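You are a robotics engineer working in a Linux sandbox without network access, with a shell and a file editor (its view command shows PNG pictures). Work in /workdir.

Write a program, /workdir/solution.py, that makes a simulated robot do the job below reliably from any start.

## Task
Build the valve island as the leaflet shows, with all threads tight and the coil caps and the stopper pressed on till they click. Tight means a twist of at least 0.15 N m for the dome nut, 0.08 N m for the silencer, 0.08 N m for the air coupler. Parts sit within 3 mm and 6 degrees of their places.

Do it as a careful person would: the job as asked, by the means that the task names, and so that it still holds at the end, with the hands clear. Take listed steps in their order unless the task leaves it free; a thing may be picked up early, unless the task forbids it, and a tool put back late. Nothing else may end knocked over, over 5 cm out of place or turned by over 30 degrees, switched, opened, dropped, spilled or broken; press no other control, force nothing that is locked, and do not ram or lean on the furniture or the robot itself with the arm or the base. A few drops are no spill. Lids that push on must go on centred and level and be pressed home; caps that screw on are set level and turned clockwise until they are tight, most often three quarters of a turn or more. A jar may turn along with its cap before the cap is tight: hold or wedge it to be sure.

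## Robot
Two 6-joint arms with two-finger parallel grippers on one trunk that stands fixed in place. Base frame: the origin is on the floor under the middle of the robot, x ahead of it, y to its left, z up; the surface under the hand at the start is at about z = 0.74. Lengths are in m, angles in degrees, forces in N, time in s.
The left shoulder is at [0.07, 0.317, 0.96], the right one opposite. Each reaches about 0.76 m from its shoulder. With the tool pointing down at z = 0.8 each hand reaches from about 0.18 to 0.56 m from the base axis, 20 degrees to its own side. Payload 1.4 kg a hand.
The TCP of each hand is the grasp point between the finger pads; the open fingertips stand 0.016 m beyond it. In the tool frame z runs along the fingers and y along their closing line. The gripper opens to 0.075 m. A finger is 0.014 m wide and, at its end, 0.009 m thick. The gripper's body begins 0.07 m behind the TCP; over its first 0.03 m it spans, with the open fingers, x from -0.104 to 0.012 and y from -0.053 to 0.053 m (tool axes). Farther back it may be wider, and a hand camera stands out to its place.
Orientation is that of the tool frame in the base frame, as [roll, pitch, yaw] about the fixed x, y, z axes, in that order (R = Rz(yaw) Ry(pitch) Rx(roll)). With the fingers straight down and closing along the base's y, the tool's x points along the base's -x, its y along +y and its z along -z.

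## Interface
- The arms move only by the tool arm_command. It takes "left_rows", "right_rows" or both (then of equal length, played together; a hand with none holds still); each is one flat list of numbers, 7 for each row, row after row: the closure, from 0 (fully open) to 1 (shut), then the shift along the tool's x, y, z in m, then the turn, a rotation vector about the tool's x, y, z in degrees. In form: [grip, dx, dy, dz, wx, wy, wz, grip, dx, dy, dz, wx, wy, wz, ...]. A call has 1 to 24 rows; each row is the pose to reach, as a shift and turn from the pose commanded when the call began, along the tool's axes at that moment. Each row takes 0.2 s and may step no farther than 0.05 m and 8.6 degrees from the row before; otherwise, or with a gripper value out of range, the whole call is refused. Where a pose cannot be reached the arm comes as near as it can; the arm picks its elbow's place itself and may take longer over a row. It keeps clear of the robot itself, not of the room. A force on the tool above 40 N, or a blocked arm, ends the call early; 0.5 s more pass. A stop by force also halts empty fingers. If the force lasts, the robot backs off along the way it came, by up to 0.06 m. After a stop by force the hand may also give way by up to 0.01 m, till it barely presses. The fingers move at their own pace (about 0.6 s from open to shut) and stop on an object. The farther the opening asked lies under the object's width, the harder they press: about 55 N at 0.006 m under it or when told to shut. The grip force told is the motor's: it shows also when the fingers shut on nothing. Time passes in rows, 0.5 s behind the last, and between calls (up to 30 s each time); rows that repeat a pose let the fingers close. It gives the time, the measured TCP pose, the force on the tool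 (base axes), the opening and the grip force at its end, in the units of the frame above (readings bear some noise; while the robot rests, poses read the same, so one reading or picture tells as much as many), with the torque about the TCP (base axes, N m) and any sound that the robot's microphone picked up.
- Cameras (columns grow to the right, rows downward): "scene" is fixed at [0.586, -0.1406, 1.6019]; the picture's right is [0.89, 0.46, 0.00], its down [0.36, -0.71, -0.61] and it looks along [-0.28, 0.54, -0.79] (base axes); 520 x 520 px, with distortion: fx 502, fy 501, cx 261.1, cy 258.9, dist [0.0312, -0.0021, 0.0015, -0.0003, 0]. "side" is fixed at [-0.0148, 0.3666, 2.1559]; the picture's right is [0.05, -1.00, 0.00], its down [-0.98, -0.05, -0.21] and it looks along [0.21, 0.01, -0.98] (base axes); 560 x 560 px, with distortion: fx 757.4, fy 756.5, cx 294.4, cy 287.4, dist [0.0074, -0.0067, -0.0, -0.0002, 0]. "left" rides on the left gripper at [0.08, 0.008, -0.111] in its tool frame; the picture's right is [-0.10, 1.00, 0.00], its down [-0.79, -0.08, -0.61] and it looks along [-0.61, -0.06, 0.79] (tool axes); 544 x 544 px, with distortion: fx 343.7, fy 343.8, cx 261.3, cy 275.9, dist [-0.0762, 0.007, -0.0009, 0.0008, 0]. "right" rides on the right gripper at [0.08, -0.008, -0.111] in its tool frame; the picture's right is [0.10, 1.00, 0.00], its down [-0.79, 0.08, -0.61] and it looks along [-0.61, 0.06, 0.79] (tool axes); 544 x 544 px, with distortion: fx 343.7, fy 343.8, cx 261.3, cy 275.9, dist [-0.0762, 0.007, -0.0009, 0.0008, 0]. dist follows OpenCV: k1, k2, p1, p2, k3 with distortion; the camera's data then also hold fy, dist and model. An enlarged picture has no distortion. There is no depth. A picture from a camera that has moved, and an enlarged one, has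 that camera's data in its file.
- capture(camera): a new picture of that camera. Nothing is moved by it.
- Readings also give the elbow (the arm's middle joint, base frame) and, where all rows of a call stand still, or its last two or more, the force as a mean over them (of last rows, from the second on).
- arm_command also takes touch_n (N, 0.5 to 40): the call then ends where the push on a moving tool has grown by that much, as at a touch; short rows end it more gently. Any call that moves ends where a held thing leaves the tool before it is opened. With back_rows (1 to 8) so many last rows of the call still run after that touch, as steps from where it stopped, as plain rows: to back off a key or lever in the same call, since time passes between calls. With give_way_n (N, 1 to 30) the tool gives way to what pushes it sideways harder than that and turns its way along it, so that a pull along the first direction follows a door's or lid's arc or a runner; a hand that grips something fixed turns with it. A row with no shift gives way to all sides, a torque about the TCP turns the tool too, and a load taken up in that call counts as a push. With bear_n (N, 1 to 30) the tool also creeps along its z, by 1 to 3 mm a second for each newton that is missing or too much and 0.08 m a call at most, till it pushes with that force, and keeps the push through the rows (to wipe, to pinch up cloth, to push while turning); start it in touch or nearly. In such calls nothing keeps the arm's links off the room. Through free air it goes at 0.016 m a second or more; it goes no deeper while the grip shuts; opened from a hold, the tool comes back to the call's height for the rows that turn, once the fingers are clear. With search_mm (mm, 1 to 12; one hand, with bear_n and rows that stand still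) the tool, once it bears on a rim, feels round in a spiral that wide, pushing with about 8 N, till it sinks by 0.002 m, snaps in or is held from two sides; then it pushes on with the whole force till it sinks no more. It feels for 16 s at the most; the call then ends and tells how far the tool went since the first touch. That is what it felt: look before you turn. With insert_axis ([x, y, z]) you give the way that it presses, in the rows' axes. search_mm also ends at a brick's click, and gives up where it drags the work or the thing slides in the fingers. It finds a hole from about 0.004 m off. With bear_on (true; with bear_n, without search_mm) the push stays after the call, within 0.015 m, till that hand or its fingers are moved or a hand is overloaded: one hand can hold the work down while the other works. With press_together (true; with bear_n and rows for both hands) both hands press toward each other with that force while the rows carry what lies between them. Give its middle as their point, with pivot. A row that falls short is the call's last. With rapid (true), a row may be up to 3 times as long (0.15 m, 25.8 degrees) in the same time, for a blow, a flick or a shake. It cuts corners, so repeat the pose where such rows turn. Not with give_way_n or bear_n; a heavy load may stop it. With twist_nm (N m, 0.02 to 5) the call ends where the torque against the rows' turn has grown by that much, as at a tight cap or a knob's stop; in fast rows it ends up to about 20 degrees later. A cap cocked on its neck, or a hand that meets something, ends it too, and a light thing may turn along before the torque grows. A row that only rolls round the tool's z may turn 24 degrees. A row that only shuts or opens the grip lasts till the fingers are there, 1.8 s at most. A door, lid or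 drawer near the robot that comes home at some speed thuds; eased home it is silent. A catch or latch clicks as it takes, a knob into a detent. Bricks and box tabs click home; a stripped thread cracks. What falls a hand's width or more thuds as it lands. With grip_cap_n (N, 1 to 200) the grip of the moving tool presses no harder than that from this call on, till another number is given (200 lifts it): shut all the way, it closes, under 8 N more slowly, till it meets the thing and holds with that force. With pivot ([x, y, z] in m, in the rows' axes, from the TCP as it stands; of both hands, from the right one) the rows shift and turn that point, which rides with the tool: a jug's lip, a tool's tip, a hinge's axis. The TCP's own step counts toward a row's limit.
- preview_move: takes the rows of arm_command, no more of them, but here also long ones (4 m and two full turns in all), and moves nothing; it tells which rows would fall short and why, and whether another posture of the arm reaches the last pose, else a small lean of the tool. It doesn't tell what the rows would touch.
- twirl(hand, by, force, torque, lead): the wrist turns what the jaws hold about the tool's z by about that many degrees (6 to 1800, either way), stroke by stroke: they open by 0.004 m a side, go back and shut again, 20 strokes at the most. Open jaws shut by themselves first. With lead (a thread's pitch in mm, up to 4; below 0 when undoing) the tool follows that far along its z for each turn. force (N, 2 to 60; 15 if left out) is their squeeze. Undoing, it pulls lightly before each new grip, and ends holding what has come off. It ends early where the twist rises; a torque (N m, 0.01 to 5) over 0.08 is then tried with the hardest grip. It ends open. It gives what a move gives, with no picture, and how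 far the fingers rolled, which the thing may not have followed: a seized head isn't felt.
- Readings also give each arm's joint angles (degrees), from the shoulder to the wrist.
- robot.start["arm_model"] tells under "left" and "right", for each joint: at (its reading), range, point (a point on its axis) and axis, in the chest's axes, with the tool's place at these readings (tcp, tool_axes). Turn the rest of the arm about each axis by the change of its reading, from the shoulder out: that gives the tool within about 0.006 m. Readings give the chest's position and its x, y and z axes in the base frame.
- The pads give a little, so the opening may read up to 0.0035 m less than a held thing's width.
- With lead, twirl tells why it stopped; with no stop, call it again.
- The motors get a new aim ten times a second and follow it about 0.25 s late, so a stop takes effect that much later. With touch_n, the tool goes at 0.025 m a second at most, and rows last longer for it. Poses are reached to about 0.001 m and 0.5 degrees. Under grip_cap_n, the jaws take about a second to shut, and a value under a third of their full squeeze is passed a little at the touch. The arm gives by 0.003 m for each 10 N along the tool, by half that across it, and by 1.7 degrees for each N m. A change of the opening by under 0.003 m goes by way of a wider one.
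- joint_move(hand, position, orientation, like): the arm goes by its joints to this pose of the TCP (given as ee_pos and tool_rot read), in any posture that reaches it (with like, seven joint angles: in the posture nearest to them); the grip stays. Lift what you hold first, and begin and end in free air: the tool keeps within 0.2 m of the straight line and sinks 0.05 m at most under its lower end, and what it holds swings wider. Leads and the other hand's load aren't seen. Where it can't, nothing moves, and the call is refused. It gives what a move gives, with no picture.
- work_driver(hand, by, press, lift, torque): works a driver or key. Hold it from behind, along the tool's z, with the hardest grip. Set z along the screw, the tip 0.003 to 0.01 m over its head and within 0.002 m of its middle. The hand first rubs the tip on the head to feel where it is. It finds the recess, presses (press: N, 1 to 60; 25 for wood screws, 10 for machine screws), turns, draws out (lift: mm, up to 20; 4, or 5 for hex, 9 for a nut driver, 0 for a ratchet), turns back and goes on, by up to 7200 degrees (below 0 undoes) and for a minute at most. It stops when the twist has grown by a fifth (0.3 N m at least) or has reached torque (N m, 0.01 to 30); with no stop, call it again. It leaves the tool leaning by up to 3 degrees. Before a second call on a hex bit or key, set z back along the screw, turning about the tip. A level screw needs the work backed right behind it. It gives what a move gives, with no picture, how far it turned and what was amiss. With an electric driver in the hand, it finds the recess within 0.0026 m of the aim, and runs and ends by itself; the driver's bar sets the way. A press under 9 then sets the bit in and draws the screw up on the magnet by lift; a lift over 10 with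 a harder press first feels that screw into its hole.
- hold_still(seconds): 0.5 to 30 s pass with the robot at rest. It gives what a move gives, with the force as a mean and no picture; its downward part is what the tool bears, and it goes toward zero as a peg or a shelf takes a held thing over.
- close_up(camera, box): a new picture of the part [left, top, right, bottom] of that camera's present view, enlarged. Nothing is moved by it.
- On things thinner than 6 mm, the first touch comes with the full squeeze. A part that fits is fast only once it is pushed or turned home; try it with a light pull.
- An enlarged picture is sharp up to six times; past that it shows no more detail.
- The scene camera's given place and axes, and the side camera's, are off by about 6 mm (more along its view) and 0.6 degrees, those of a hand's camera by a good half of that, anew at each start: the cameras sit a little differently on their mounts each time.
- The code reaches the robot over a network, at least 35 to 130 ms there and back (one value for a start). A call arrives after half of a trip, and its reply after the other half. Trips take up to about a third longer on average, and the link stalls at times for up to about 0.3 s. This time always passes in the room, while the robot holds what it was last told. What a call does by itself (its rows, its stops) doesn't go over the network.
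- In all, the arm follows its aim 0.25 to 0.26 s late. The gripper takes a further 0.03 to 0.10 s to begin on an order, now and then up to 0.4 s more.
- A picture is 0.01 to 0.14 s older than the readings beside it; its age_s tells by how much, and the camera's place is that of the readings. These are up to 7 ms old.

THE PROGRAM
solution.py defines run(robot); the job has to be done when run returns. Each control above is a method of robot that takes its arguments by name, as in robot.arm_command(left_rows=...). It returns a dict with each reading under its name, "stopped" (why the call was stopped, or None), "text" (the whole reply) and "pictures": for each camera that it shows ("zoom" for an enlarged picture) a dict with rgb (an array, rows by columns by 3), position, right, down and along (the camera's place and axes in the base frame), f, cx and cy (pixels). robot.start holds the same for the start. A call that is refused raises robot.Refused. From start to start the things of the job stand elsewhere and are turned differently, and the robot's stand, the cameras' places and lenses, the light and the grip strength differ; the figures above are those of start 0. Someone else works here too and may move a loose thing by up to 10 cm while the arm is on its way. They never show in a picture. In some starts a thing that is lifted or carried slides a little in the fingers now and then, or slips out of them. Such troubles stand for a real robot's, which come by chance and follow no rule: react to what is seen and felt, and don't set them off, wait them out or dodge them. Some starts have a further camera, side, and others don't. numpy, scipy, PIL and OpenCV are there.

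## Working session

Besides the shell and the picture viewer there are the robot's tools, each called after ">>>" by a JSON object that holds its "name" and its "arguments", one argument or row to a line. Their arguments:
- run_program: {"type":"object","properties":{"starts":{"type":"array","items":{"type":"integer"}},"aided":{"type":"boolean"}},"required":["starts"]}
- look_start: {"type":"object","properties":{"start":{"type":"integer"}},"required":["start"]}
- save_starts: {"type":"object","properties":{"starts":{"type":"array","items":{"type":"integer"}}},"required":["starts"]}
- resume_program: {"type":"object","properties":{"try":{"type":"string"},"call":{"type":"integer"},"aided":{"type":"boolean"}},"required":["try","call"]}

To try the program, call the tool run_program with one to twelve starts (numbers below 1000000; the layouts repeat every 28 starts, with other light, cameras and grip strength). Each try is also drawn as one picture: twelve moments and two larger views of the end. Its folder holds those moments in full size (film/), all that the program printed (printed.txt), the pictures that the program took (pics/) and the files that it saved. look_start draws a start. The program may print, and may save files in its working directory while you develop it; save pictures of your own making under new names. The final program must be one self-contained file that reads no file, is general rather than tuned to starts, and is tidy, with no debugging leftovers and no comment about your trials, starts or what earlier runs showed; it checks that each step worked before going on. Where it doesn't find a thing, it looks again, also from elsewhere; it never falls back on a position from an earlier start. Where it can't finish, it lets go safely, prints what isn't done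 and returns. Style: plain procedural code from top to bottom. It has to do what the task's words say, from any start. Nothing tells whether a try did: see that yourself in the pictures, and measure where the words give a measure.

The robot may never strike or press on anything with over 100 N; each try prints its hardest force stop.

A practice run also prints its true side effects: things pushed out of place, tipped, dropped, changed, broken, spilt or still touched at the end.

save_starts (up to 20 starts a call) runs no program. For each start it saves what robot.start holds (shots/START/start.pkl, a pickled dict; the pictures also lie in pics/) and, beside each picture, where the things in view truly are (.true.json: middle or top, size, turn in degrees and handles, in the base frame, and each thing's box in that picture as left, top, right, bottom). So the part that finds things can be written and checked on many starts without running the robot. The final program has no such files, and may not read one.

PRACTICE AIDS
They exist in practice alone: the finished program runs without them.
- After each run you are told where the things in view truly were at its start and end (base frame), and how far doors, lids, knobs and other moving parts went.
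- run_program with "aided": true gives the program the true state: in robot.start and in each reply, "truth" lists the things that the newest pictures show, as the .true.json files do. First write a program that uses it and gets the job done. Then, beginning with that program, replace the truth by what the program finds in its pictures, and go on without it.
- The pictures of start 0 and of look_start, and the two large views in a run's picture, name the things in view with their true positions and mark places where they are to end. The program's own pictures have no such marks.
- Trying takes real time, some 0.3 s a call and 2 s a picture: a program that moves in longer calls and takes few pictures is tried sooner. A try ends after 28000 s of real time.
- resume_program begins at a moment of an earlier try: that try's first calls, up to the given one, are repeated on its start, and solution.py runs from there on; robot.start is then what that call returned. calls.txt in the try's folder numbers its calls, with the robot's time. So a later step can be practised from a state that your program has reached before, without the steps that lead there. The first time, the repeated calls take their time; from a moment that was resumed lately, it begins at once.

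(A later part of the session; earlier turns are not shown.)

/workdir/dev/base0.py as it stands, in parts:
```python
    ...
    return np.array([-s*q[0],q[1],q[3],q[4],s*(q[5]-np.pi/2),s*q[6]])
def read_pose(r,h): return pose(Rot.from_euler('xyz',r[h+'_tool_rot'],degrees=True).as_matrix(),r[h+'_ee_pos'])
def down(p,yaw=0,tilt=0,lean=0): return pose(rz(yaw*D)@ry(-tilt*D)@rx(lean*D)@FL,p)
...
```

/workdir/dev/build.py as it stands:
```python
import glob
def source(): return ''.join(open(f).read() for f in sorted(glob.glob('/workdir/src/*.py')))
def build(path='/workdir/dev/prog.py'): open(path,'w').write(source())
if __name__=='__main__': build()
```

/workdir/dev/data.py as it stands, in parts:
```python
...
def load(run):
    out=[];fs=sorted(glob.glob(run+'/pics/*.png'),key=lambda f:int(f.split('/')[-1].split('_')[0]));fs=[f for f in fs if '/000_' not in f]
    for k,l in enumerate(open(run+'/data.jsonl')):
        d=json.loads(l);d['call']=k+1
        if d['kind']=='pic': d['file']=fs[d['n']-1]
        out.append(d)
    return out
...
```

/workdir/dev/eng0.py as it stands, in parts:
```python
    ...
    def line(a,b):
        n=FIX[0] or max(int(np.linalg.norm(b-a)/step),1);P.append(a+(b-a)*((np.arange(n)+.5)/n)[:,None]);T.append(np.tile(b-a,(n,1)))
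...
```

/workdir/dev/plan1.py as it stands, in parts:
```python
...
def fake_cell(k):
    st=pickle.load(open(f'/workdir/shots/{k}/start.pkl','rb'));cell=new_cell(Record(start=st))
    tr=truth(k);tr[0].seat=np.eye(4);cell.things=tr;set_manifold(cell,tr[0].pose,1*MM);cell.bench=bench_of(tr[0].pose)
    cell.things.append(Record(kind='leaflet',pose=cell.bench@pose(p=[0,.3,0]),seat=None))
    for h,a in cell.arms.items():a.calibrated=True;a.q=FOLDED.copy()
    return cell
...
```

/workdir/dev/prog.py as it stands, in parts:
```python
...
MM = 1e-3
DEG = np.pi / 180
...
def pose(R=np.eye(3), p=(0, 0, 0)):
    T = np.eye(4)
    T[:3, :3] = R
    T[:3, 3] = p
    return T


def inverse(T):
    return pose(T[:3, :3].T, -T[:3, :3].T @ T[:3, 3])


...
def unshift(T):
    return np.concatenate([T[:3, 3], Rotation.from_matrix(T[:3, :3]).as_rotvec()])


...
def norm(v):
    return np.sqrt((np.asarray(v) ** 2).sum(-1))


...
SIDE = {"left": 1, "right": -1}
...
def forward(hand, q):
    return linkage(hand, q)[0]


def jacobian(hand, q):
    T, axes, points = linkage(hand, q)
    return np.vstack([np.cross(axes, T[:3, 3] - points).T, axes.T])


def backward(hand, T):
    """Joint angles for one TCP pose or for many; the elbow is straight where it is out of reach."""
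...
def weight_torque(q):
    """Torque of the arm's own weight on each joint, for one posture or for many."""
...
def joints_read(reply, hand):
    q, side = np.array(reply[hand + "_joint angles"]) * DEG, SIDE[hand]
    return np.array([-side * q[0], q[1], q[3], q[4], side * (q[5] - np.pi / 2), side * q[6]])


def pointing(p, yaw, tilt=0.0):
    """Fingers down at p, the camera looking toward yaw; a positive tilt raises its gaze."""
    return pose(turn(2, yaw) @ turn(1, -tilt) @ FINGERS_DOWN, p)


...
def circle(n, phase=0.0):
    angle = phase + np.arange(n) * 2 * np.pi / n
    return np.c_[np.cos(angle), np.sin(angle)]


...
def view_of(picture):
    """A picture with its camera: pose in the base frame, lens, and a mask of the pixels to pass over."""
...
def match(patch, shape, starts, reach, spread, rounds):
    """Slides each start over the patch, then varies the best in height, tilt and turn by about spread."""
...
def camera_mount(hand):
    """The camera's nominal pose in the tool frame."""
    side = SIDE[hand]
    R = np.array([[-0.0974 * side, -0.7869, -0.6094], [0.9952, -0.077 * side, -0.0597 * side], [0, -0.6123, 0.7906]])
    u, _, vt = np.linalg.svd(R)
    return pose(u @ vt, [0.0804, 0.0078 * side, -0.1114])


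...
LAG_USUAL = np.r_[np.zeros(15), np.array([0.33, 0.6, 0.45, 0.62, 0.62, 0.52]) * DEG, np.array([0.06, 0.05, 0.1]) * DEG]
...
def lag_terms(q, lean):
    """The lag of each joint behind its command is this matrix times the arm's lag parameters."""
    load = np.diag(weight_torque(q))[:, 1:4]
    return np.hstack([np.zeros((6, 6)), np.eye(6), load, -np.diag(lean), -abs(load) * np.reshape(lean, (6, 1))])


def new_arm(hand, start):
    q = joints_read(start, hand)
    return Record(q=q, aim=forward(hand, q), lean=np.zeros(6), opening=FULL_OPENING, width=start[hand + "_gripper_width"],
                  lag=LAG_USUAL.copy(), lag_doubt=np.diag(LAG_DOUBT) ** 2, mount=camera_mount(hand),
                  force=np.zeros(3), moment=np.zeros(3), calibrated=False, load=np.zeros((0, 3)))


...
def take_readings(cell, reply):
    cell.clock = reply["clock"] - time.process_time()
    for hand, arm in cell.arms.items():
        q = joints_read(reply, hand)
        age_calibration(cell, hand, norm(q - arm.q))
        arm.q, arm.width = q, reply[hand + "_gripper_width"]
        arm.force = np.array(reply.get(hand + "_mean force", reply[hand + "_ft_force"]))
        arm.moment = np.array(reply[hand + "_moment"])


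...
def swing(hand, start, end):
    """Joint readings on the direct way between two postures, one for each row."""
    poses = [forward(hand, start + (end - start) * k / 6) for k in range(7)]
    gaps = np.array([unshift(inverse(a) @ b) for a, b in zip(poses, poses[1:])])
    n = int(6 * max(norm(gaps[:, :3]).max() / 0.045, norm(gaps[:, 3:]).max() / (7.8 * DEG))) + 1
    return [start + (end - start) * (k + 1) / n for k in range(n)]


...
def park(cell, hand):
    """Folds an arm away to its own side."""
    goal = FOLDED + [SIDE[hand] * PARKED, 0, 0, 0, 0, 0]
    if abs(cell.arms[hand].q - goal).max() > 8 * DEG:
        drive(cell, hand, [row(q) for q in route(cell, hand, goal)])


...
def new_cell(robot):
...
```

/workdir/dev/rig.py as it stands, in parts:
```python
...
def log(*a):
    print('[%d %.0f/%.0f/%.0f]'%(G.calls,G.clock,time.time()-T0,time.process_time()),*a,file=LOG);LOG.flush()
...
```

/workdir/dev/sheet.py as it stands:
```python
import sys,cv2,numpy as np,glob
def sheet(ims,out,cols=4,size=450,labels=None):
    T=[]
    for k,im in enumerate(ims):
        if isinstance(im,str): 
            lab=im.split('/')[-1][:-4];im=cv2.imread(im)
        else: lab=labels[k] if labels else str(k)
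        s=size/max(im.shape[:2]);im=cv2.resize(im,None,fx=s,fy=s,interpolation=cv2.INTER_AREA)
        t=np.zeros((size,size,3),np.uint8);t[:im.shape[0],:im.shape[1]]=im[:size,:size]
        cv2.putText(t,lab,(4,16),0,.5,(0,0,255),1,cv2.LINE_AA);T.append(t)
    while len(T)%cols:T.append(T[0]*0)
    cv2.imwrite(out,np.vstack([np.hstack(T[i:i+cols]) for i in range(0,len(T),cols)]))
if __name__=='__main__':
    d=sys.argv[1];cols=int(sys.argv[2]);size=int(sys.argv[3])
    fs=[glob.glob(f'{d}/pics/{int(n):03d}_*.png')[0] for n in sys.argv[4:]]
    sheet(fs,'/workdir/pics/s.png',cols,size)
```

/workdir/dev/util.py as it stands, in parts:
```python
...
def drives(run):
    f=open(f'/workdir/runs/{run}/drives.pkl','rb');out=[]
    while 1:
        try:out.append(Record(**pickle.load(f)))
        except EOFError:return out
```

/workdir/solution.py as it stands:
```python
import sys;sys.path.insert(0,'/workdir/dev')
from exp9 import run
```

>>> {"name": "run_program", "arguments": {
  "starts": [1,7]
}}

```text
start 1: the program ran to its end; ended at 269 s after 154 calls; force stops 0; side effects: none; picture: runs/021_start1/film.png
truly, at the start (base frame, m): valve manifold middle [0.463, -0.036, 0.776], turned -96.0 degrees; valve gasket middle [0.493, 0.27, 0.741], turned -92.0 degrees; air valve middle [0.38, 0.202, 0.764], turned 52.0 degrees; solenoid coil middle [0.397, -0.227, 0.753], turned 6.0 degrees; valve gasket middle [0.452, 0.368, 0.741], turned -45.0 degrees; air valve middle [0.571, 0.083, 0.764], turned 125.0 degrees; solenoid coil middle [0.61, -0.443, 0.753], turned -176.0 degrees; valve gasket middle [0.687, 0.209, 0.741], turned 58.0 degrees; air valve middle [0.567, 0.183, 0.764], turned 44.0 degrees; solenoid coil middle [0.572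, -0.156, 0.753], turned -115.0 degrees; clamp bar middle [0.552, -0.296, 0.744], turned 57.0 degrees; coil cap middle [0.444, -0.339, 0.747], turned -103.0 degrees; coil cap middle [0.453, -0.262, 0.747], turned 71.0 degrees; coil cap middle [0.547, -0.22, 0.747], turned 31.0 degrees; dome nut middle [0.706, 0.123, 0.746], turned 134.0 degrees; dome nut middle [0.349, -0.059, 0.746], turned 23.0 degrees
truly, at the end (base frame, m): valve manifold middle [0.463, -0.036, 0.776], turned -96.0 degrees; valve gasket middle [0.493, 0.27, 0.741], turned -92.0 degrees; air valve middle [0.38, 0.202, 0.764], turned 52.0 degrees; solenoid coil middle [0.396, -0.229, 0.753], turned 6.0 degrees; valve gasket middle [0.452, 0.368, 0.741], turned -45.0 degrees; air valve middle [0.571, 0.083, 0.764], turned 125.0 degrees; solenoid coil middle [0.61, -0.443, 0.753], turned -176.0 degrees; valve gasket middle [0.687, 0.209, 0.741], turned 58.0 degrees; air valve middle [0.567, 0.183, 0.764], turned 44.0 degrees; solenoid coil middle [0.604, -0.2, 0.753], turned -117.0 degrees; clamp bar middle [0.552, -0.296, 0.744], turned 57.0 degrees; coil cap middle [0.444, -0.34, 0.747], turned -104.0 degrees; coil cap middle [0.454, -0.264, 0.747], turned 68.0 degrees; coil cap middle [0.547, -0.223, 0.747], turned 28.0 degrees; dome nut middle [0.706, 0.123, 0.746], turned 134.0 degrees; dome nut middle [0.354, -0.063, 0.746], turned 18.0 degrees

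start 7: the program ran to its end; ended at 374 s after 214 calls; force stops 0; side effects: none; picture: runs/021_start7/film.png
truly, at the start (base frame, m): valve manifold middle [0.356, 0.414, 0.776], turned -87.0 degrees; valve gasket middle [0.619, 0.52, 0.741], turned -146.0 degrees; air valve middle [0.494, 0.656, 0.764], turned 130.0 degrees; solenoid coil middle [0.269, 0.465, 0.753], turned 76.0 degrees; valve gasket middle [0.535, 0.431, 0.741], turned 5.0 degrees; air valve middle [0.269, 0.559, 0.764], turned 4.0 degrees; solenoid coil middle [0.405, 0.067, 0.753], turned -159.0 degrees; valve gasket middle [0.54, 0.755, 0.741], turned 144.0 degrees; air valve middle [0.529, 0.57, 0.764], turned 135.0 degrees; solenoid coil middle [0.268, 0.308, 0.753], turned -16.0 degrees; clamp bar middle [0.475, 0.41, 0.758], turned -90.0 degrees; coil cap middle [0.268, 0.015, 0.747], turned -43.0 degrees; coil cap middle [0.358, 0.093, 0.747], turned 87.0 degrees; coil cap middle [0.486, 0.291, 0.747], turned -110.0 degrees; dome nut middle [0.275, 0.097, 0.746], turned -51.0 degrees; dome nut middle [0.515, 0.501, 0.746], turned 156.0 degrees
truly, at the end (base frame, m): valve manifold middle [0.356, 0.414, 0.776], turned -87.0 degrees; valve gasket middle [0.619, 0.52, 0.741], turned -146.0 degrees; air valve middle [0.494, 0.656, 0.764], turned 130.0 degrees; solenoid coil middle [0.266, 0.467, 0.753], turned 76.0 degrees; valve gasket middle [0.535, 0.431, 0.741], turned 5.0 degrees; air valve middle [0.269, 0.559, 0.764], turned 4.0 degrees; solenoid coil middle [0.406, 0.068, 0.753], turned -158.0 degrees; valve gasket middle [0.54, 0.755, 0.741], turned 144.0 degrees; air valve middle [0.529, 0.57, 0.764], turned 135.0 degrees; solenoid coil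 middle [0.267, 0.306, 0.753], turned -17.0 degrees; clamp bar middle [0.475, 0.41, 0.758], turned -90.0 degrees; coil cap middle [0.271, 0.015, 0.747], turned -43.0 degrees; coil cap middle [0.359, 0.094, 0.747], turned 87.0 degrees; coil cap middle [0.487, 0.291, 0.747], turned -111.0 degrees; dome nut middle [0.277, 0.097, 0.746], turned 6.0 degrees; dome nut middle [0.521, 0.503, 0.746], turned 159.0 degrees
```

```bash
cd /workdir; for s in 1 7; do echo == $s; grep -E 'TAKE|STOP|SLID|CARRY 3|Error' runs/021_start$s/log.txt | sed 's/  */ /g' | cut -c1-110; done
```

```text
== 1
[51 86/94/15] TAKE coil False 0.0341
[55 97/102/15] CARRY 3 None 34.099999999999994 0.1
[56 97/103/15] SLID [0. 0. 0. 0. 0. 0.]
[69 124/124/16] TAKE coil True 0.0208
[73 137/133/16] CARRY 3 None 20.799999999999997 30.8
[74 137/134/16] SLID [-0.13 0.31 -0.38 0.21 0.29 0.3 ]
[86 154/149/17] TAKE cap True 0.017
[90 166/159/17] CARRY 3 None 17.0 30.5
[91 166/161/17] SLID [ 0.04 -0.48 -0.64 -0.38 0.31 1.97]
[103 182/175/18] TAKE cap True 0.017
[107 194/185/18] CARRY 3 None 17.0 30.3
[108 194/187/18] SLID [ 0.01 -0.61 -0.93 -0.01 0.35 1.63]
[120 209/202/19] TAKE cap True 0.0169
[124 220/212/19] CARRY 3 None 16.9 30.7
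[125 220/214/19] SLID [ 0.03 -0.41 -0.7 0.19 0.13 0.52]
[136 237/230/19] TAKE silencer False 0.0122
[137 240/231/19] STOP arm_command stopped in row 11 (right hand): the held thing left the tool; the commanded 
[145 249/241/20] TAKE nut True 0.0131
[149 261/253/20] CARRY 3 None 13.1 30.0
[150 261/257/20] SLID [-0.2 0.1 0.86 1.55 -2.39 2.16]
== 7
[35 54/66/14] TAKE coil True 0.0208
[39 69/78/14] CARRY 3 None 20.799999999999997 31.1
[40 69/79/14] SLID [ 0.14 0.36 -0.43 0.21 -0.34 -0.41]
[52 90/97/15] TAKE coil True 0.0213
[56 102/108/15] CARRY 3 None 21.3 30.6
[57 102/109/15] SLID [ 0.09 -0.93 -0.52 -0.3 -0.11 0.38]
[69 122/126/16] TAKE coil True 0.0212
[73 133/134/16] CARRY 3 None 21.2 31.2
[74 133/135/16] SLID [ 0.09 0.24 -0.3 0.13 -0.18 -0.26]
[86 151/151/16] TAKE silencer True 0.0156
[90 163/161/16] CARRY 3 None 15.6 30.3
[91 163/162/17] SLID [ 0.22 0.29 -0.18 0.86 0.09 -0.17]
[103 179/176/17] TAKE cap True 0.0172
[107 190/186/17] CARRY 3 None 17.2 30.8
[108 190/187/18] SLID [-0.14 -0.32 -0.5 -0.13 0.71 0.34]
[120 206/203/18] TAKE cap True 0.0169
[124 218/214/18] CARRY 3 None 16.9 31.0
[125 218/215/19] SLID [-0.09 -0.67 -0.98 -0.33 0.02 1.36]
[137 234/231/19] TAKE silencer True 0.0157
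[141 246/240/19] CARRY 3 None 15.699999999999998 30.7
[142 246/242/20] SLID [ 0.2 -0.04 -0.32 0.02 0.01 0.74]
[154 262/263/20] TAKE cap True 0.0169
[158 273/276/20] CARRY 3 None 16.9 30.9
[159 273/277/21] SLID [-0.05 -0.3 -0.37 -0.29 0.06 -0.26]
[171 291/293/21] TAKE nut True 0.0125
[175 302/304/22] CARRY 3 None 12.5 30.4
[176 302/308/22] SLID [-0.4 -0.12 1.64 -3.97 -5.25 10.82]
[188 321/334/23] TAKE nut True 0.0127
[192 336/349/23] CARRY 3 None 12.7 26.4
[193 336/351/23] SLID [ 0.13 -0. 0.32 0.4 -2.13 -13.83]
[205 355/368/24] TAKE coupler True 0.0209
[209 367/377/24] CARRY 3 None 20.9 30.7
[210 367/378/24] SLID [0. 0. 0. 0. 0. 0.]
```

```bash
cd /workdir; rm -f pics/s.png; grep -B9 'TAKE silencer' runs/021_start1/log.txt | cut -d']' -f2- | sed 's/  */ /g' | cut -c1-140| tail -7; python - <<'E'
import sys,glob;sys.path.insert(0,'dev')
from sheet import sheet
sheet(sorted(glob.glob('runs/021_start1/m/*silencer.jpg'))[:2]+sorted(glob.glob('runs/021_start1/m/*nut.jpg'))[1:3]+sorted(glob.glob('runs/021_start7/m/*nut.jpg'))[1:4]+sorted(glob.glob('runs/021_start7/m/*coupler.jpg'))[-1:],'pics/s.png',4,400)
E
```

```text
 drive right 14 err [ 0.48 -0.4 1.82] dq [-0.12 -0.46 0.22 -0.07 0.11 0.3 ] F [ 0.7 -0.8 1. ] w 29.2 z 61.6 
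 measure 38 silencer OK q 0.78 sup 325 strain 6.1 moved [1.92 1.22 0.14] [ -0.03 -0.08 -20.91]
 drive right 6 err [-2.45 1.02 3.17] dq [ 0.14 -0.58 0.14 0.62 0.45 0.11] F [-2.4 -0.6 3.2] w 28.9 z 39.7 
 measure 39 silencer OK q 0.83 sup 172 strain 0.4 moved [-0.61 -0.31 -0.16] [ 0.02 0.05 -0.04]
 drive right 5 err [-1.06 1.63 13.9 ] dq [ 0.38 -1.94 -0.5 2.4 -0.16 -0.2 ] F [-4.4 -1.4 10.9] w 28.6 z 38.8 
 drive right 4 err [ -1.61 -2.23 -16.65] dq [-0.03 1.73 1.64 -3.08 -0.34 -0.07] F [ 0.8 -0.4 -1.5] w 12.2 z 56.4 
 TAKE silencer False 0.0122
```

View /workdir/pics/s.png

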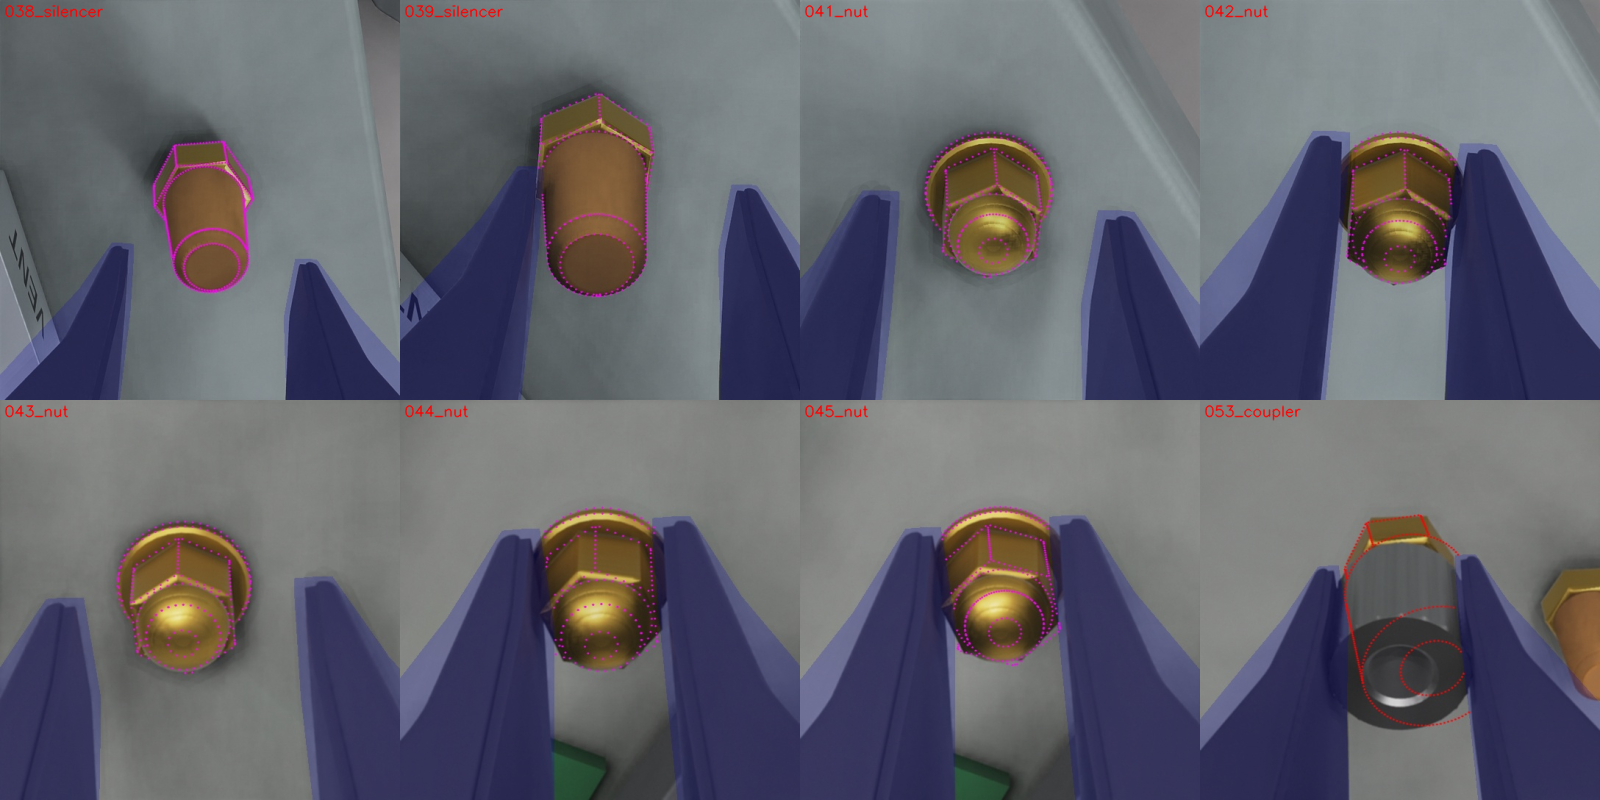

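```bash
cd /workdir; cat > dev/t.py <<'E'
from util import *
import re
def replies(run):
    out={}
    for blk in re.split(r'\n(?=\d+ \w+ \{)','\n'+open(f'/workdir/runs/{run}/texts.txt').read()):
        m=re.match(r'(\d+) (\w+)',blk)
        if m and m.group(2)=='arm_command':
            d={}
            for l in blk.split('\n')[1:]:
                if ': ' in l:
                    k,v=l.strip().split(': ',1)
                    try:d[k]=np.array(eval(v))
                    except Exception:d[k]=v
            out[int(m.group(1))]=d
    return out
X=[];Y=[];Z=[]
for run in ('015_start24','021_start7','021_start1','020_start24'):
    R=replies(run);calls=[int(l[1:].split()[0]) for l in open(f'runs/{run}/log.txt') if ']   drive' in l]
    for d,c in zip(drives(run),calls):
        r=R[c];h=d.hand
        if d.opt.get('free',True) is False or h+'_mean force' not in r or r[h+'_gripper_width']<0.025:continue
        J=jacobian(h,d.q1);tau=J.T@np.r_[r[h+'_mean force'],r[h+'_moment']]
        X.append((backward(h,d.aim1)-d.q1)/DEG);Y.append(tau);Z.append(weight_torque(d.q1))
X,Y,Z=map(np.array,(X,Y,Z));print(len(X))
for j in range(6):
    g=abs(X[:,j])<2.5;A=np.c_[X[g,j],Z[g,j],np.ones(g.sum())];c=np.linalg.lstsq(A,Y[g,j],rcond=None)[0];print(j,c,'K',c[0]/DEG,'sd x',X[g,j].std(),'sd y',Y[g,j].std(),'res',(Y[g,j]-A@c).std())
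W,H=330,300;im=np.full((H*2,W*3,3),255,np.uint8)
for j in range(6):
    for x,y in zip(X[:,j],Y[:,j]):cv2.circle(im,(int(W*(j%3+.5)+x*60),int(H*(j//3+.5)-y*(55 if j<3 else 350))),2,(200,0,0),-1)
    cv2.line(im,(W*(j%3),int(H*(j//3+.5))),(W*(j%3+1),int(H*(j//3+.5))),(0,0,0));cv2.line(im,(int(W*(j%3+.5)),H*(j//3)),(int(W*(j%3+.5)),H*(j//3+1)),(0,0,0))
cv2.imwrite('pics/s.png',im)
E
rm -f pics/s.png; OMP_NUM_THREADS=1 python dev/t.py; sed -n '/^def replies/,/return out/p' dev/t.py | sed '1i import re' >> dev/util.py
```

```text
0Traceback (most recent call last):
  File "/workdir/dev/t.py", line 26, in <module>
    g=abs(X[:,j])<2.5;A=np.c_[X[g,j],Z[g,j],np.ones(g.sum())];c=np.linalg.lstsq(A,Y[g,j],rcond=None)[0];print(j,c,'K',c[0]/DEG,'sd x',X[g,j].std(),'sd y',Y[g,j].std(),'res',(Y[g,j]-A@c).std())
          ~^^^^^
IndexError: too many indices for array: array is 1-dimensional, but 2 were indexed
```

View /workdir/pics/s.png

```text
The path /workdir/pics/s.png does not exist. Please provide a valid path.
```

```bash
cd /workdir; sed -i "s/ or h+'_mean force' not in r//; s/r\[h+'_mean force'\]/r.get(h+'_mean force',r[h+'_ft_force'])/" dev/t.py; grep -c 'mean force' runs/021_start7/texts.txt; OMP_NUM_THREADS=1 python dev/t.py
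```

```text
44
178
0 [-0.03  0.   -0.05] K -1.8700027078014325 sd x 0.2867932893267324 sd y 0.23619312022608732 res 0.2360075746712701
1 [-0.19  0.   -0.08] K -11.024737143025954 sd x 1.0369487646509294 sd y 0.5623661521461609 res 0.527521109687247
2 [-0.44  0.01  0.05] K -25.050845052090185 sd x 0.5981567159763596 sd y 0.5030660990266282 res 0.42941760619607405
3 [ 0.05 -0.18  0.14] K 2.6501611936265146 sd x 0.5922515718447379 sd y 0.33619956989326627 res 0.3323294894753448
4 [-0.01  0.02 -0.02] K -0.5315513005696021 sd x 0.46497972013607275 sd y 0.09924505604342153 res 0.09910096239592009
5 [-0.02  0.    0.  ] K -1.4277187082606762 sd x 0.4727218946460457 sd y 0.04976285223226463 res 0.04834858382943448
```

View /workdir/pics/s.png

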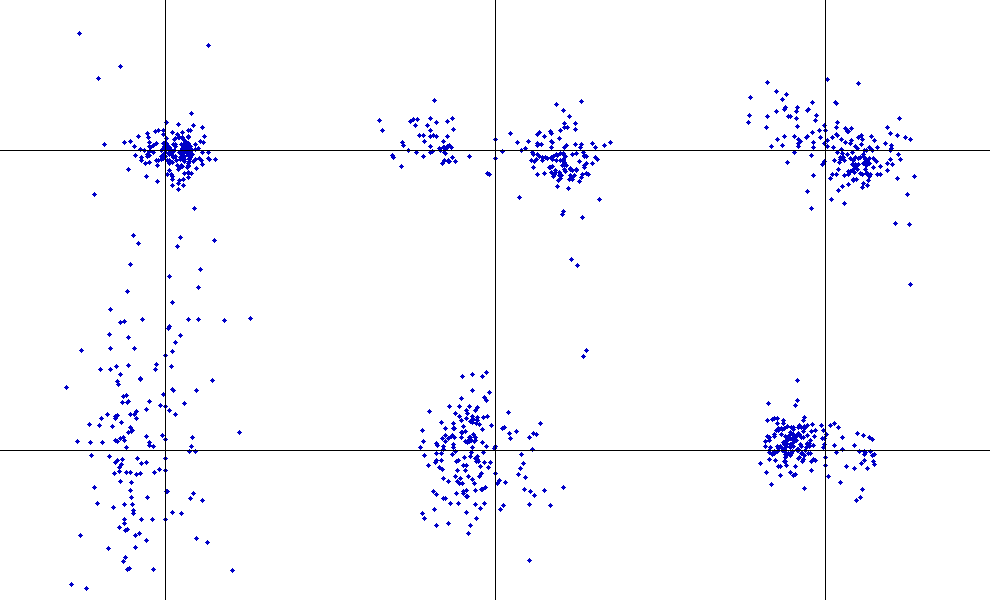

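```bash
cd /workdir; cat > dev/t.py <<'E'
from util import *
for run in ('020_start24','021_start1'):
    R=replies(run);E=[];Q=[]
    for c,r in R.items():
        for h in SIDE:
            q=joints_read(r,h)
            if abs(q[0])>1.5:continue
            T=pose(Rotation.from_euler('xyz',r[h+'_tool_rot'],degrees=True).as_matrix(),r[h+'_ee_pos']);F=forward(h,q)
            E.append(np.r_[(T-F)[:3,3]/MM,Rotation.from_matrix(T[:3,:3]@F[:3,:3].T).as_rotvec()/DEG]);Q.append((backward(h,T)-q)/DEG)
    print(np.mean(E,0),np.std(E,0),'\n',np.mean(Q,0),np.std(Q,0))
    D=[]
    for f in sorted(glob.glob(f'runs/{run}/m/*.pkl')):
        m=pickle.load(open(f,'rb'));h=m['view'].hand;r=R.get(m['call']-1)
        if r is None:continue
        T=pose(Rotation.from_euler('xyz',r[h+'_tool_rot'],degrees=True).as_matrix(),r[h+'_ee_pos']);F=forward(h,m['cell'].arms[h].q);J=forward(h,joints_read(r,h))
        D.append(np.r_[(F-T)[:3,3]/MM,unshift(inverse(T)@F)[3:]/DEG,(F-J)[:3,3]/MM])
    print('pic-ee, pic-joints',np.mean(D,0),np.std(D,0))
print(open(glob.glob('runs/021_start1/pics/*zoom*.json')[-1]).read()[:500])
E
OMP_NUM_THREADS=1 python dev/t.py
cat > dev/exp7.py <<'E'
from rig import *
@guarded
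def run(robot):
    cell=new_cell(robot);hand='left';arm=cell.arms[hand];cell.things=[]
    park(cell,'right');rnd=np.random.default_rng(0);out=[]
    def play(qs):
        back=inverse(arm.aim);nums=[];c=cell.clock
        for q in qs:
            x=unshift(back@forward(hand,q));nums+=[0.5,*x[:3],*(x[3:]/DEG)]
        r=robot.arm_command(left_rows=[float(x) for x in nums],rapid=True);take_readings(cell,r);arm.aim=forward(hand,qs[-1])
        T=pose(Rotation.from_euler('xyz',r['left_tool_rot'],degrees=True).as_matrix(),r['left_ee_pos'])
        return backward(hand,T),cell.clock-c-.2*len(qs)
    for p,yaw,tilt in (([.36,.3,.84],.5,0),([.5,.2,.84],-.8,0),([.62,.42,.86],.2,.6)):
        q0=backward(hand,pointing(np.array(p),yaw,tilt));play(swing(hand,backward(hand,arm.aim),q0))
        f=-lag_terms(q0,np.ones(6))[:,15:]@LAG_USUAL[15:]
        for name,hi,lo,n,rep in (('a',1.6,.5,8,1),('b',2.4,.6,10,1),('c',1.6,.5,6,2)):
            E=[]
            for k in range(6):
                q=q0+rnd.normal(size=6)*.7*DEG;far=q+rnd.normal(size=6)*3*DEG
                play([far,far]);qs=[q+f*a*(-1)**j for j,a in enumerate(np.linspace(hi,lo,n)) for _ in range(rep)]
                got,extra=play([(far+q)/2,q]+qs+[q,q]);E.append(np.r_[(got-q)/DEG,(forward(hand,got)-forward(hand,q))[:3,3]/MM,extra])
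            log(p,name,'mean',np.mean(E,0),'sd',np.std(E,0))
E
echo "import sys;sys.path.insert(0,'/workdir/dev')
from exp7 import run" > solution.py
```

```text
[-0.08  0.16  0.09 -0.01  0.01 -0.  ] [0.64 0.49 0.61 0.06 0.08 0.09] 
 [ 0.03  0.02 -0.06  0.07 -0.01 -0.03] [0.09 0.18 0.33 0.25 0.06 0.14]
pic-ee, pic-joints [-0.77  0.29  0.66 -0.    0.01  0.01 -0.86  0.5   0.8 ] [0.87 0.85 0.82 0.07 0.08 0.08 0.69 0.7  0.66]
[ 0.03 -0.06  0.03 -0.01  0.01 -0.  ] [0.57 0.62 0.74 0.07 0.08 0.07] 
 [-0.    0.01 -0.02  0.02 -0.    0.  ] [0.08 0.18 0.27 0.2  0.07 0.09]
pic-ee, pic-joints [ 0.02 -0.16 -0.51 -0.01  0.03  0.01  0.03 -0.18 -0.42] [0.84 0.89 1.23 0.08 0.08 0.08 0.82 0.57 1.08]
{"position": [0.3039, -0.547, 1.6864], "right": [0.9381, -0.3464, 0.0], "down": [-0.2902, -0.7859, -0.546], "along": [0.1892, 0.5122, -0.8378], "f": 1473.3, "cx": 390.3, "cy": 705.4, "age_s": 0.122}
```

>>> {"name": "run_program", "arguments": {
  "starts": [3]
}}

```text
start 3: the program ran to its end; ended at 277 s after 112 calls; force stops 0; side effects: none; picture: runs/022_start3/film.png
truly, at the start (base frame, m): valve manifold middle [0.408, -0.215, 0.776], turned -87.0 degrees; valve gasket middle [0.529, 0.102, 0.741], turned 167.0 degrees; air valve middle [0.644, -0.005, 0.764], turned -13.0 degrees; solenoid coil middle [0.679, -0.466, 0.753], turned -142.0 degrees; valve gasket middle [0.443, 0.244, 0.741], turned 92.0 degrees; air valve middle [0.505, -0.014, 0.764], turned -134.0 degrees; solenoid coil middle [0.552, -0.299, 0.753], turned 178.0 degrees; valve gasket middle [0.329, -0.207, 0.741], turned 5.0 degrees; air valve middle [0.607, 0.105, 0.764], turned -151.0 degrees; solenoid coil middle [0.493, -0.42, 0.753], turned 123.0 degrees; clamp bar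 middle [0.673, -0.171, 0.744], turned 100.0 degrees; coil cap middle [0.675, -0.351, 0.747], turned 144.0 degrees; coil cap middle [0.402, -0.613, 0.747], turned -177.0 degrees; coil cap middle [0.379, -0.395, 0.747], turned 96.0 degrees; dome nut middle [0.32, -0.374, 0.746], turned 60.0 degrees; dome nut middle [0.374, -0.049, 0.746], turned 59.0 degrees
truly, at the end (base frame, m): valve manifold middle [0.408, -0.215, 0.776], turned -87.0 degrees; valve gasket middle [0.529, 0.102, 0.741], turned 167.0 degrees; air valve middle [0.644, -0.005, 0.764], turned -13.0 degrees; solenoid coil middle [0.679, -0.466, 0.753], turned -142.0 degrees; valve gasket middle [0.443, 0.244, 0.741], turned 92.0 degrees; air valve middle [0.505, -0.014, 0.764], turned -134.0 degrees; solenoid coil middle [0.552, -0.299, 0.753], turned 178.0 degrees; valve gasket middle [0.329, -0.207, 0.741], turned 5.0 degrees; air valve middle [0.607, 0.105, 0.764], turned -151.0 degrees; solenoid coil middle [0.493, -0.42, 0.753], turned 123.0 degrees; clamp bar middle [0.673, -0.171, 0.744], turned 100.0 degrees; coil cap middle [0.675, -0.351, 0.747], turned 144.0 degrees; coil cap middle [0.402, -0.613, 0.747], turned -177.0 degrees; coil cap middle [0.379, -0.395, 0.747], turned 96.0 degrees; dome nut middle [0.32, -0.374, 0.746], turned 60.0 degrees; dome nut middle [0.374, -0.049, 0.746], turned 59.0 degrees
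```

```bash
cd /workdir; cut -d']' -f2- runs/022*/log.txt | sed 's/  */ /g' | tail -12
```

```text
 drive right 13 err [-1.88 3.43 -2.29] dq [ 0.3 -0.3 0.8 0. -1.3 -0.4] F [ 0. -0.3 -0.6] w 74.7 z 265.6 
 [0.36, 0.3, 0.84] a mean [ 0.01 0.6 -0.9 0.99 -0.08 0.28 0.41 -0.33 0.58 1.36] sd [0.25 0.38 0.56 0.5 0.26 0.32 2.18 0.97 2.61 0.37]
 [0.36, 0.3, 0.84] b mean [ 0.22 0.52 -0.94 0.81 0.14 -0.13 1.38 1.72 0.93 1.46] sd [0.18 0.68 0.82 0.67 0.15 0.28 2.18 1.32 3.08 0.07]
 [0.36, 0.3, 0.84] c mean [-0.04 0.34 -0.56 0.61 0.07 0.12 0.28 -0.11 0.48 1.38] sd [0.22 0.43 0.53 0.38 0.13 0.28 1.75 1.05 2.35 0.07]
 [0.5, 0.2, 0.84] a mean [ 0.29 1.16 0.21 -0.46 -0.16 -0.3 -1.07 2.32 -9.86 0.71] sd [0.28 0.48 1.37 0.89 0.28 0.36 2.54 2.36 4.44 0.4 ]
 [0.5, 0.2, 0.84] b mean [ 0.08 1.25 -2.31 1.55 0.05 0.01 1.61 0.34 0.16 0.7 ] sd [0.22 0.58 1.51 0.89 0.15 0.21 2.96 2.29 6.98 0.32]
 [0.5, 0.2, 0.84] c mean [ 0.17 0.38 -0.28 0.23 0.02 -0.05 -0.1 1.51 -1.6 1.03] sd [0.22 0.96 1.62 1. 0.13 0.31 1.87 2.14 1.92 0.47]
 [0.62, 0.42, 0.86] a mean [ 0.25 0.92 -0.77 0.85 -0.17 0. -1.86 1.66 -5.58 0.9 ] sd [0.12 0.5 0.97 0.58 0.16 0.32 3.24 0.92 6.92 0.5 ]
 [0.62, 0.42, 0.86] b mean [ 0.15 1.07 -1.16 0.4 0.13 -0.04 1.29 2.23 -3.93 0.6 ] sd [0.2 0.86 2.02 0.8 0.26 0.17 4.96 2.71 6.86 0. ]
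 [0.62, 0.42, 0.86] c mean [ 0.06 0.98 -1.27 1.12 0.03 0.01 -0.28 0.68 -3.7 0.89] sd [0.14 0.66 0.6 0.22 0.24 0.19 2.39 1.34 5.59 0.5 ]
 end
```

```bash
cd /workdir
cat > dev/t.py <<'E'
from util import *
np.set_printoptions(precision=2,suppress=True)
for run in ('020_start24','015_start24','021_start1','021_start7','020_start1'):
    R=replies(run);D={h:[] for h in SIDE};S=[];prev=None
    for f in sorted(glob.glob(f'runs/{run}/m/*.pkl')):
        m=pickle.load(open(f,'rb'));h=m['view'].hand;r=R.get(m['call']-1);F=forward(h,m['cell'].arms[h].q)
        if prev and prev[0]==m['call']-1:S.append((F-prev[1])[:3,3]/MM)
        prev=m['call'],F
        if r is None:continue
        J=forward(h,joints_read(r,h));T=pose(Rotation.from_euler('xyz',r[h+'_tool_rot'],degrees=True).as_matrix(),r[h+'_ee_pos'])
        D[h].append(np.r_[unshift(inverse(J)@F)[:3]/MM,unshift(inverse(J)@T)[:3]/MM,(F-J)[:3,3]/MM])
    for h in SIDE:
        if len(D[h])>8:print(run,h,len(D[h]),'pic-j (tool)',np.mean(D[h],0)[:3],np.std(D[h],0)[:3],'base',np.mean(D[h],0)[6:],np.std(D[h],0)[6:],'corr with ee',np.array([np.corrcoef(np.array(D[h])[:,k],np.array(D[h])[:,k+3])[0,1] for k in range(3)]))
    print('  pic-pic',len(S),np.std(S,0),np.median(norm(np.array(S))))
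import pickle
M=[]
for k in range(28):
    s=pickle.load(open(f'shots/{k}/start.pkl','rb'));M.append([unshift(inverse(forward(h,joints_read(s,h))@camera_mount(h))@view_of(s['pictures'][h]).pose)*[1000,1000,1000,57,57,57] for h in SIDE])
print(np.mean(M,0),np.std(M,0))
E
OMP_NUM_THREADS=1 python dev/t.py
```

```text
020_start24 left 52 pic-j (tool) [ 0.09  0.63 -0.76] [1.   0.75 0.73] base [-0.9   0.52  0.81] [0.64 0.7  0.66] corr with ee [0.21 0.07 0.32]
  pic-pic 8 [0.07 0.04 0.07] 0.12190641207788012
015_start24 left 110 pic-j (tool) [ 0.18  0.64 -0.91] [0.93 0.62 0.66] base [-0.94  0.45  0.93] [0.63 0.54 0.57] corr with ee [-0.05  0.06 -0.03]
  pic-pic 11 [0.44 0.14 0.31] 0.16550622790600217
021_start1 right 30 pic-j (tool) [0.17 0.02 0.79] [0.67 0.59 0.72] base [-0.27 -0.22 -0.82] [0.56 0.57 0.73] corr with ee [-0.07  0.14  0.02]
  pic-pic 6 [0.06 0.11 0.01] 0.13070266009370857
021_start7 left 50 pic-j (tool) [ 0.16  0.66 -0.43] [0.91 0.71 0.61] base [0.14 0.89 0.53] [0.69 0.61 0.64] corr with ee [ 0.18  0.01 -0.18]
  pic-pic 3 [0.02 0.05 0.04] 0.08828121091577343
020_start1 right 52 pic-j (tool) [ 0.48 -0.14  0.8 ] [0.69 0.75 0.68] base [-0.52 -0.11 -0.79] [0.63 0.79 0.68] corr with ee [ 0.5  -0.26 -0.03]
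  pic-pic 7 [0.13 0.53 0.09] 0.14983712312729197
[[-0.14  0.21 -0.61  0.03 -0.02 -0.  ]
 [ 0.07 -0.58  0.76  0.02  0.02 -0.01]] [[0.98 0.95 0.69 0.05 0.06 0.07]
 [0.68 0.49 0.52 0.07 0.05 0.08]]
```

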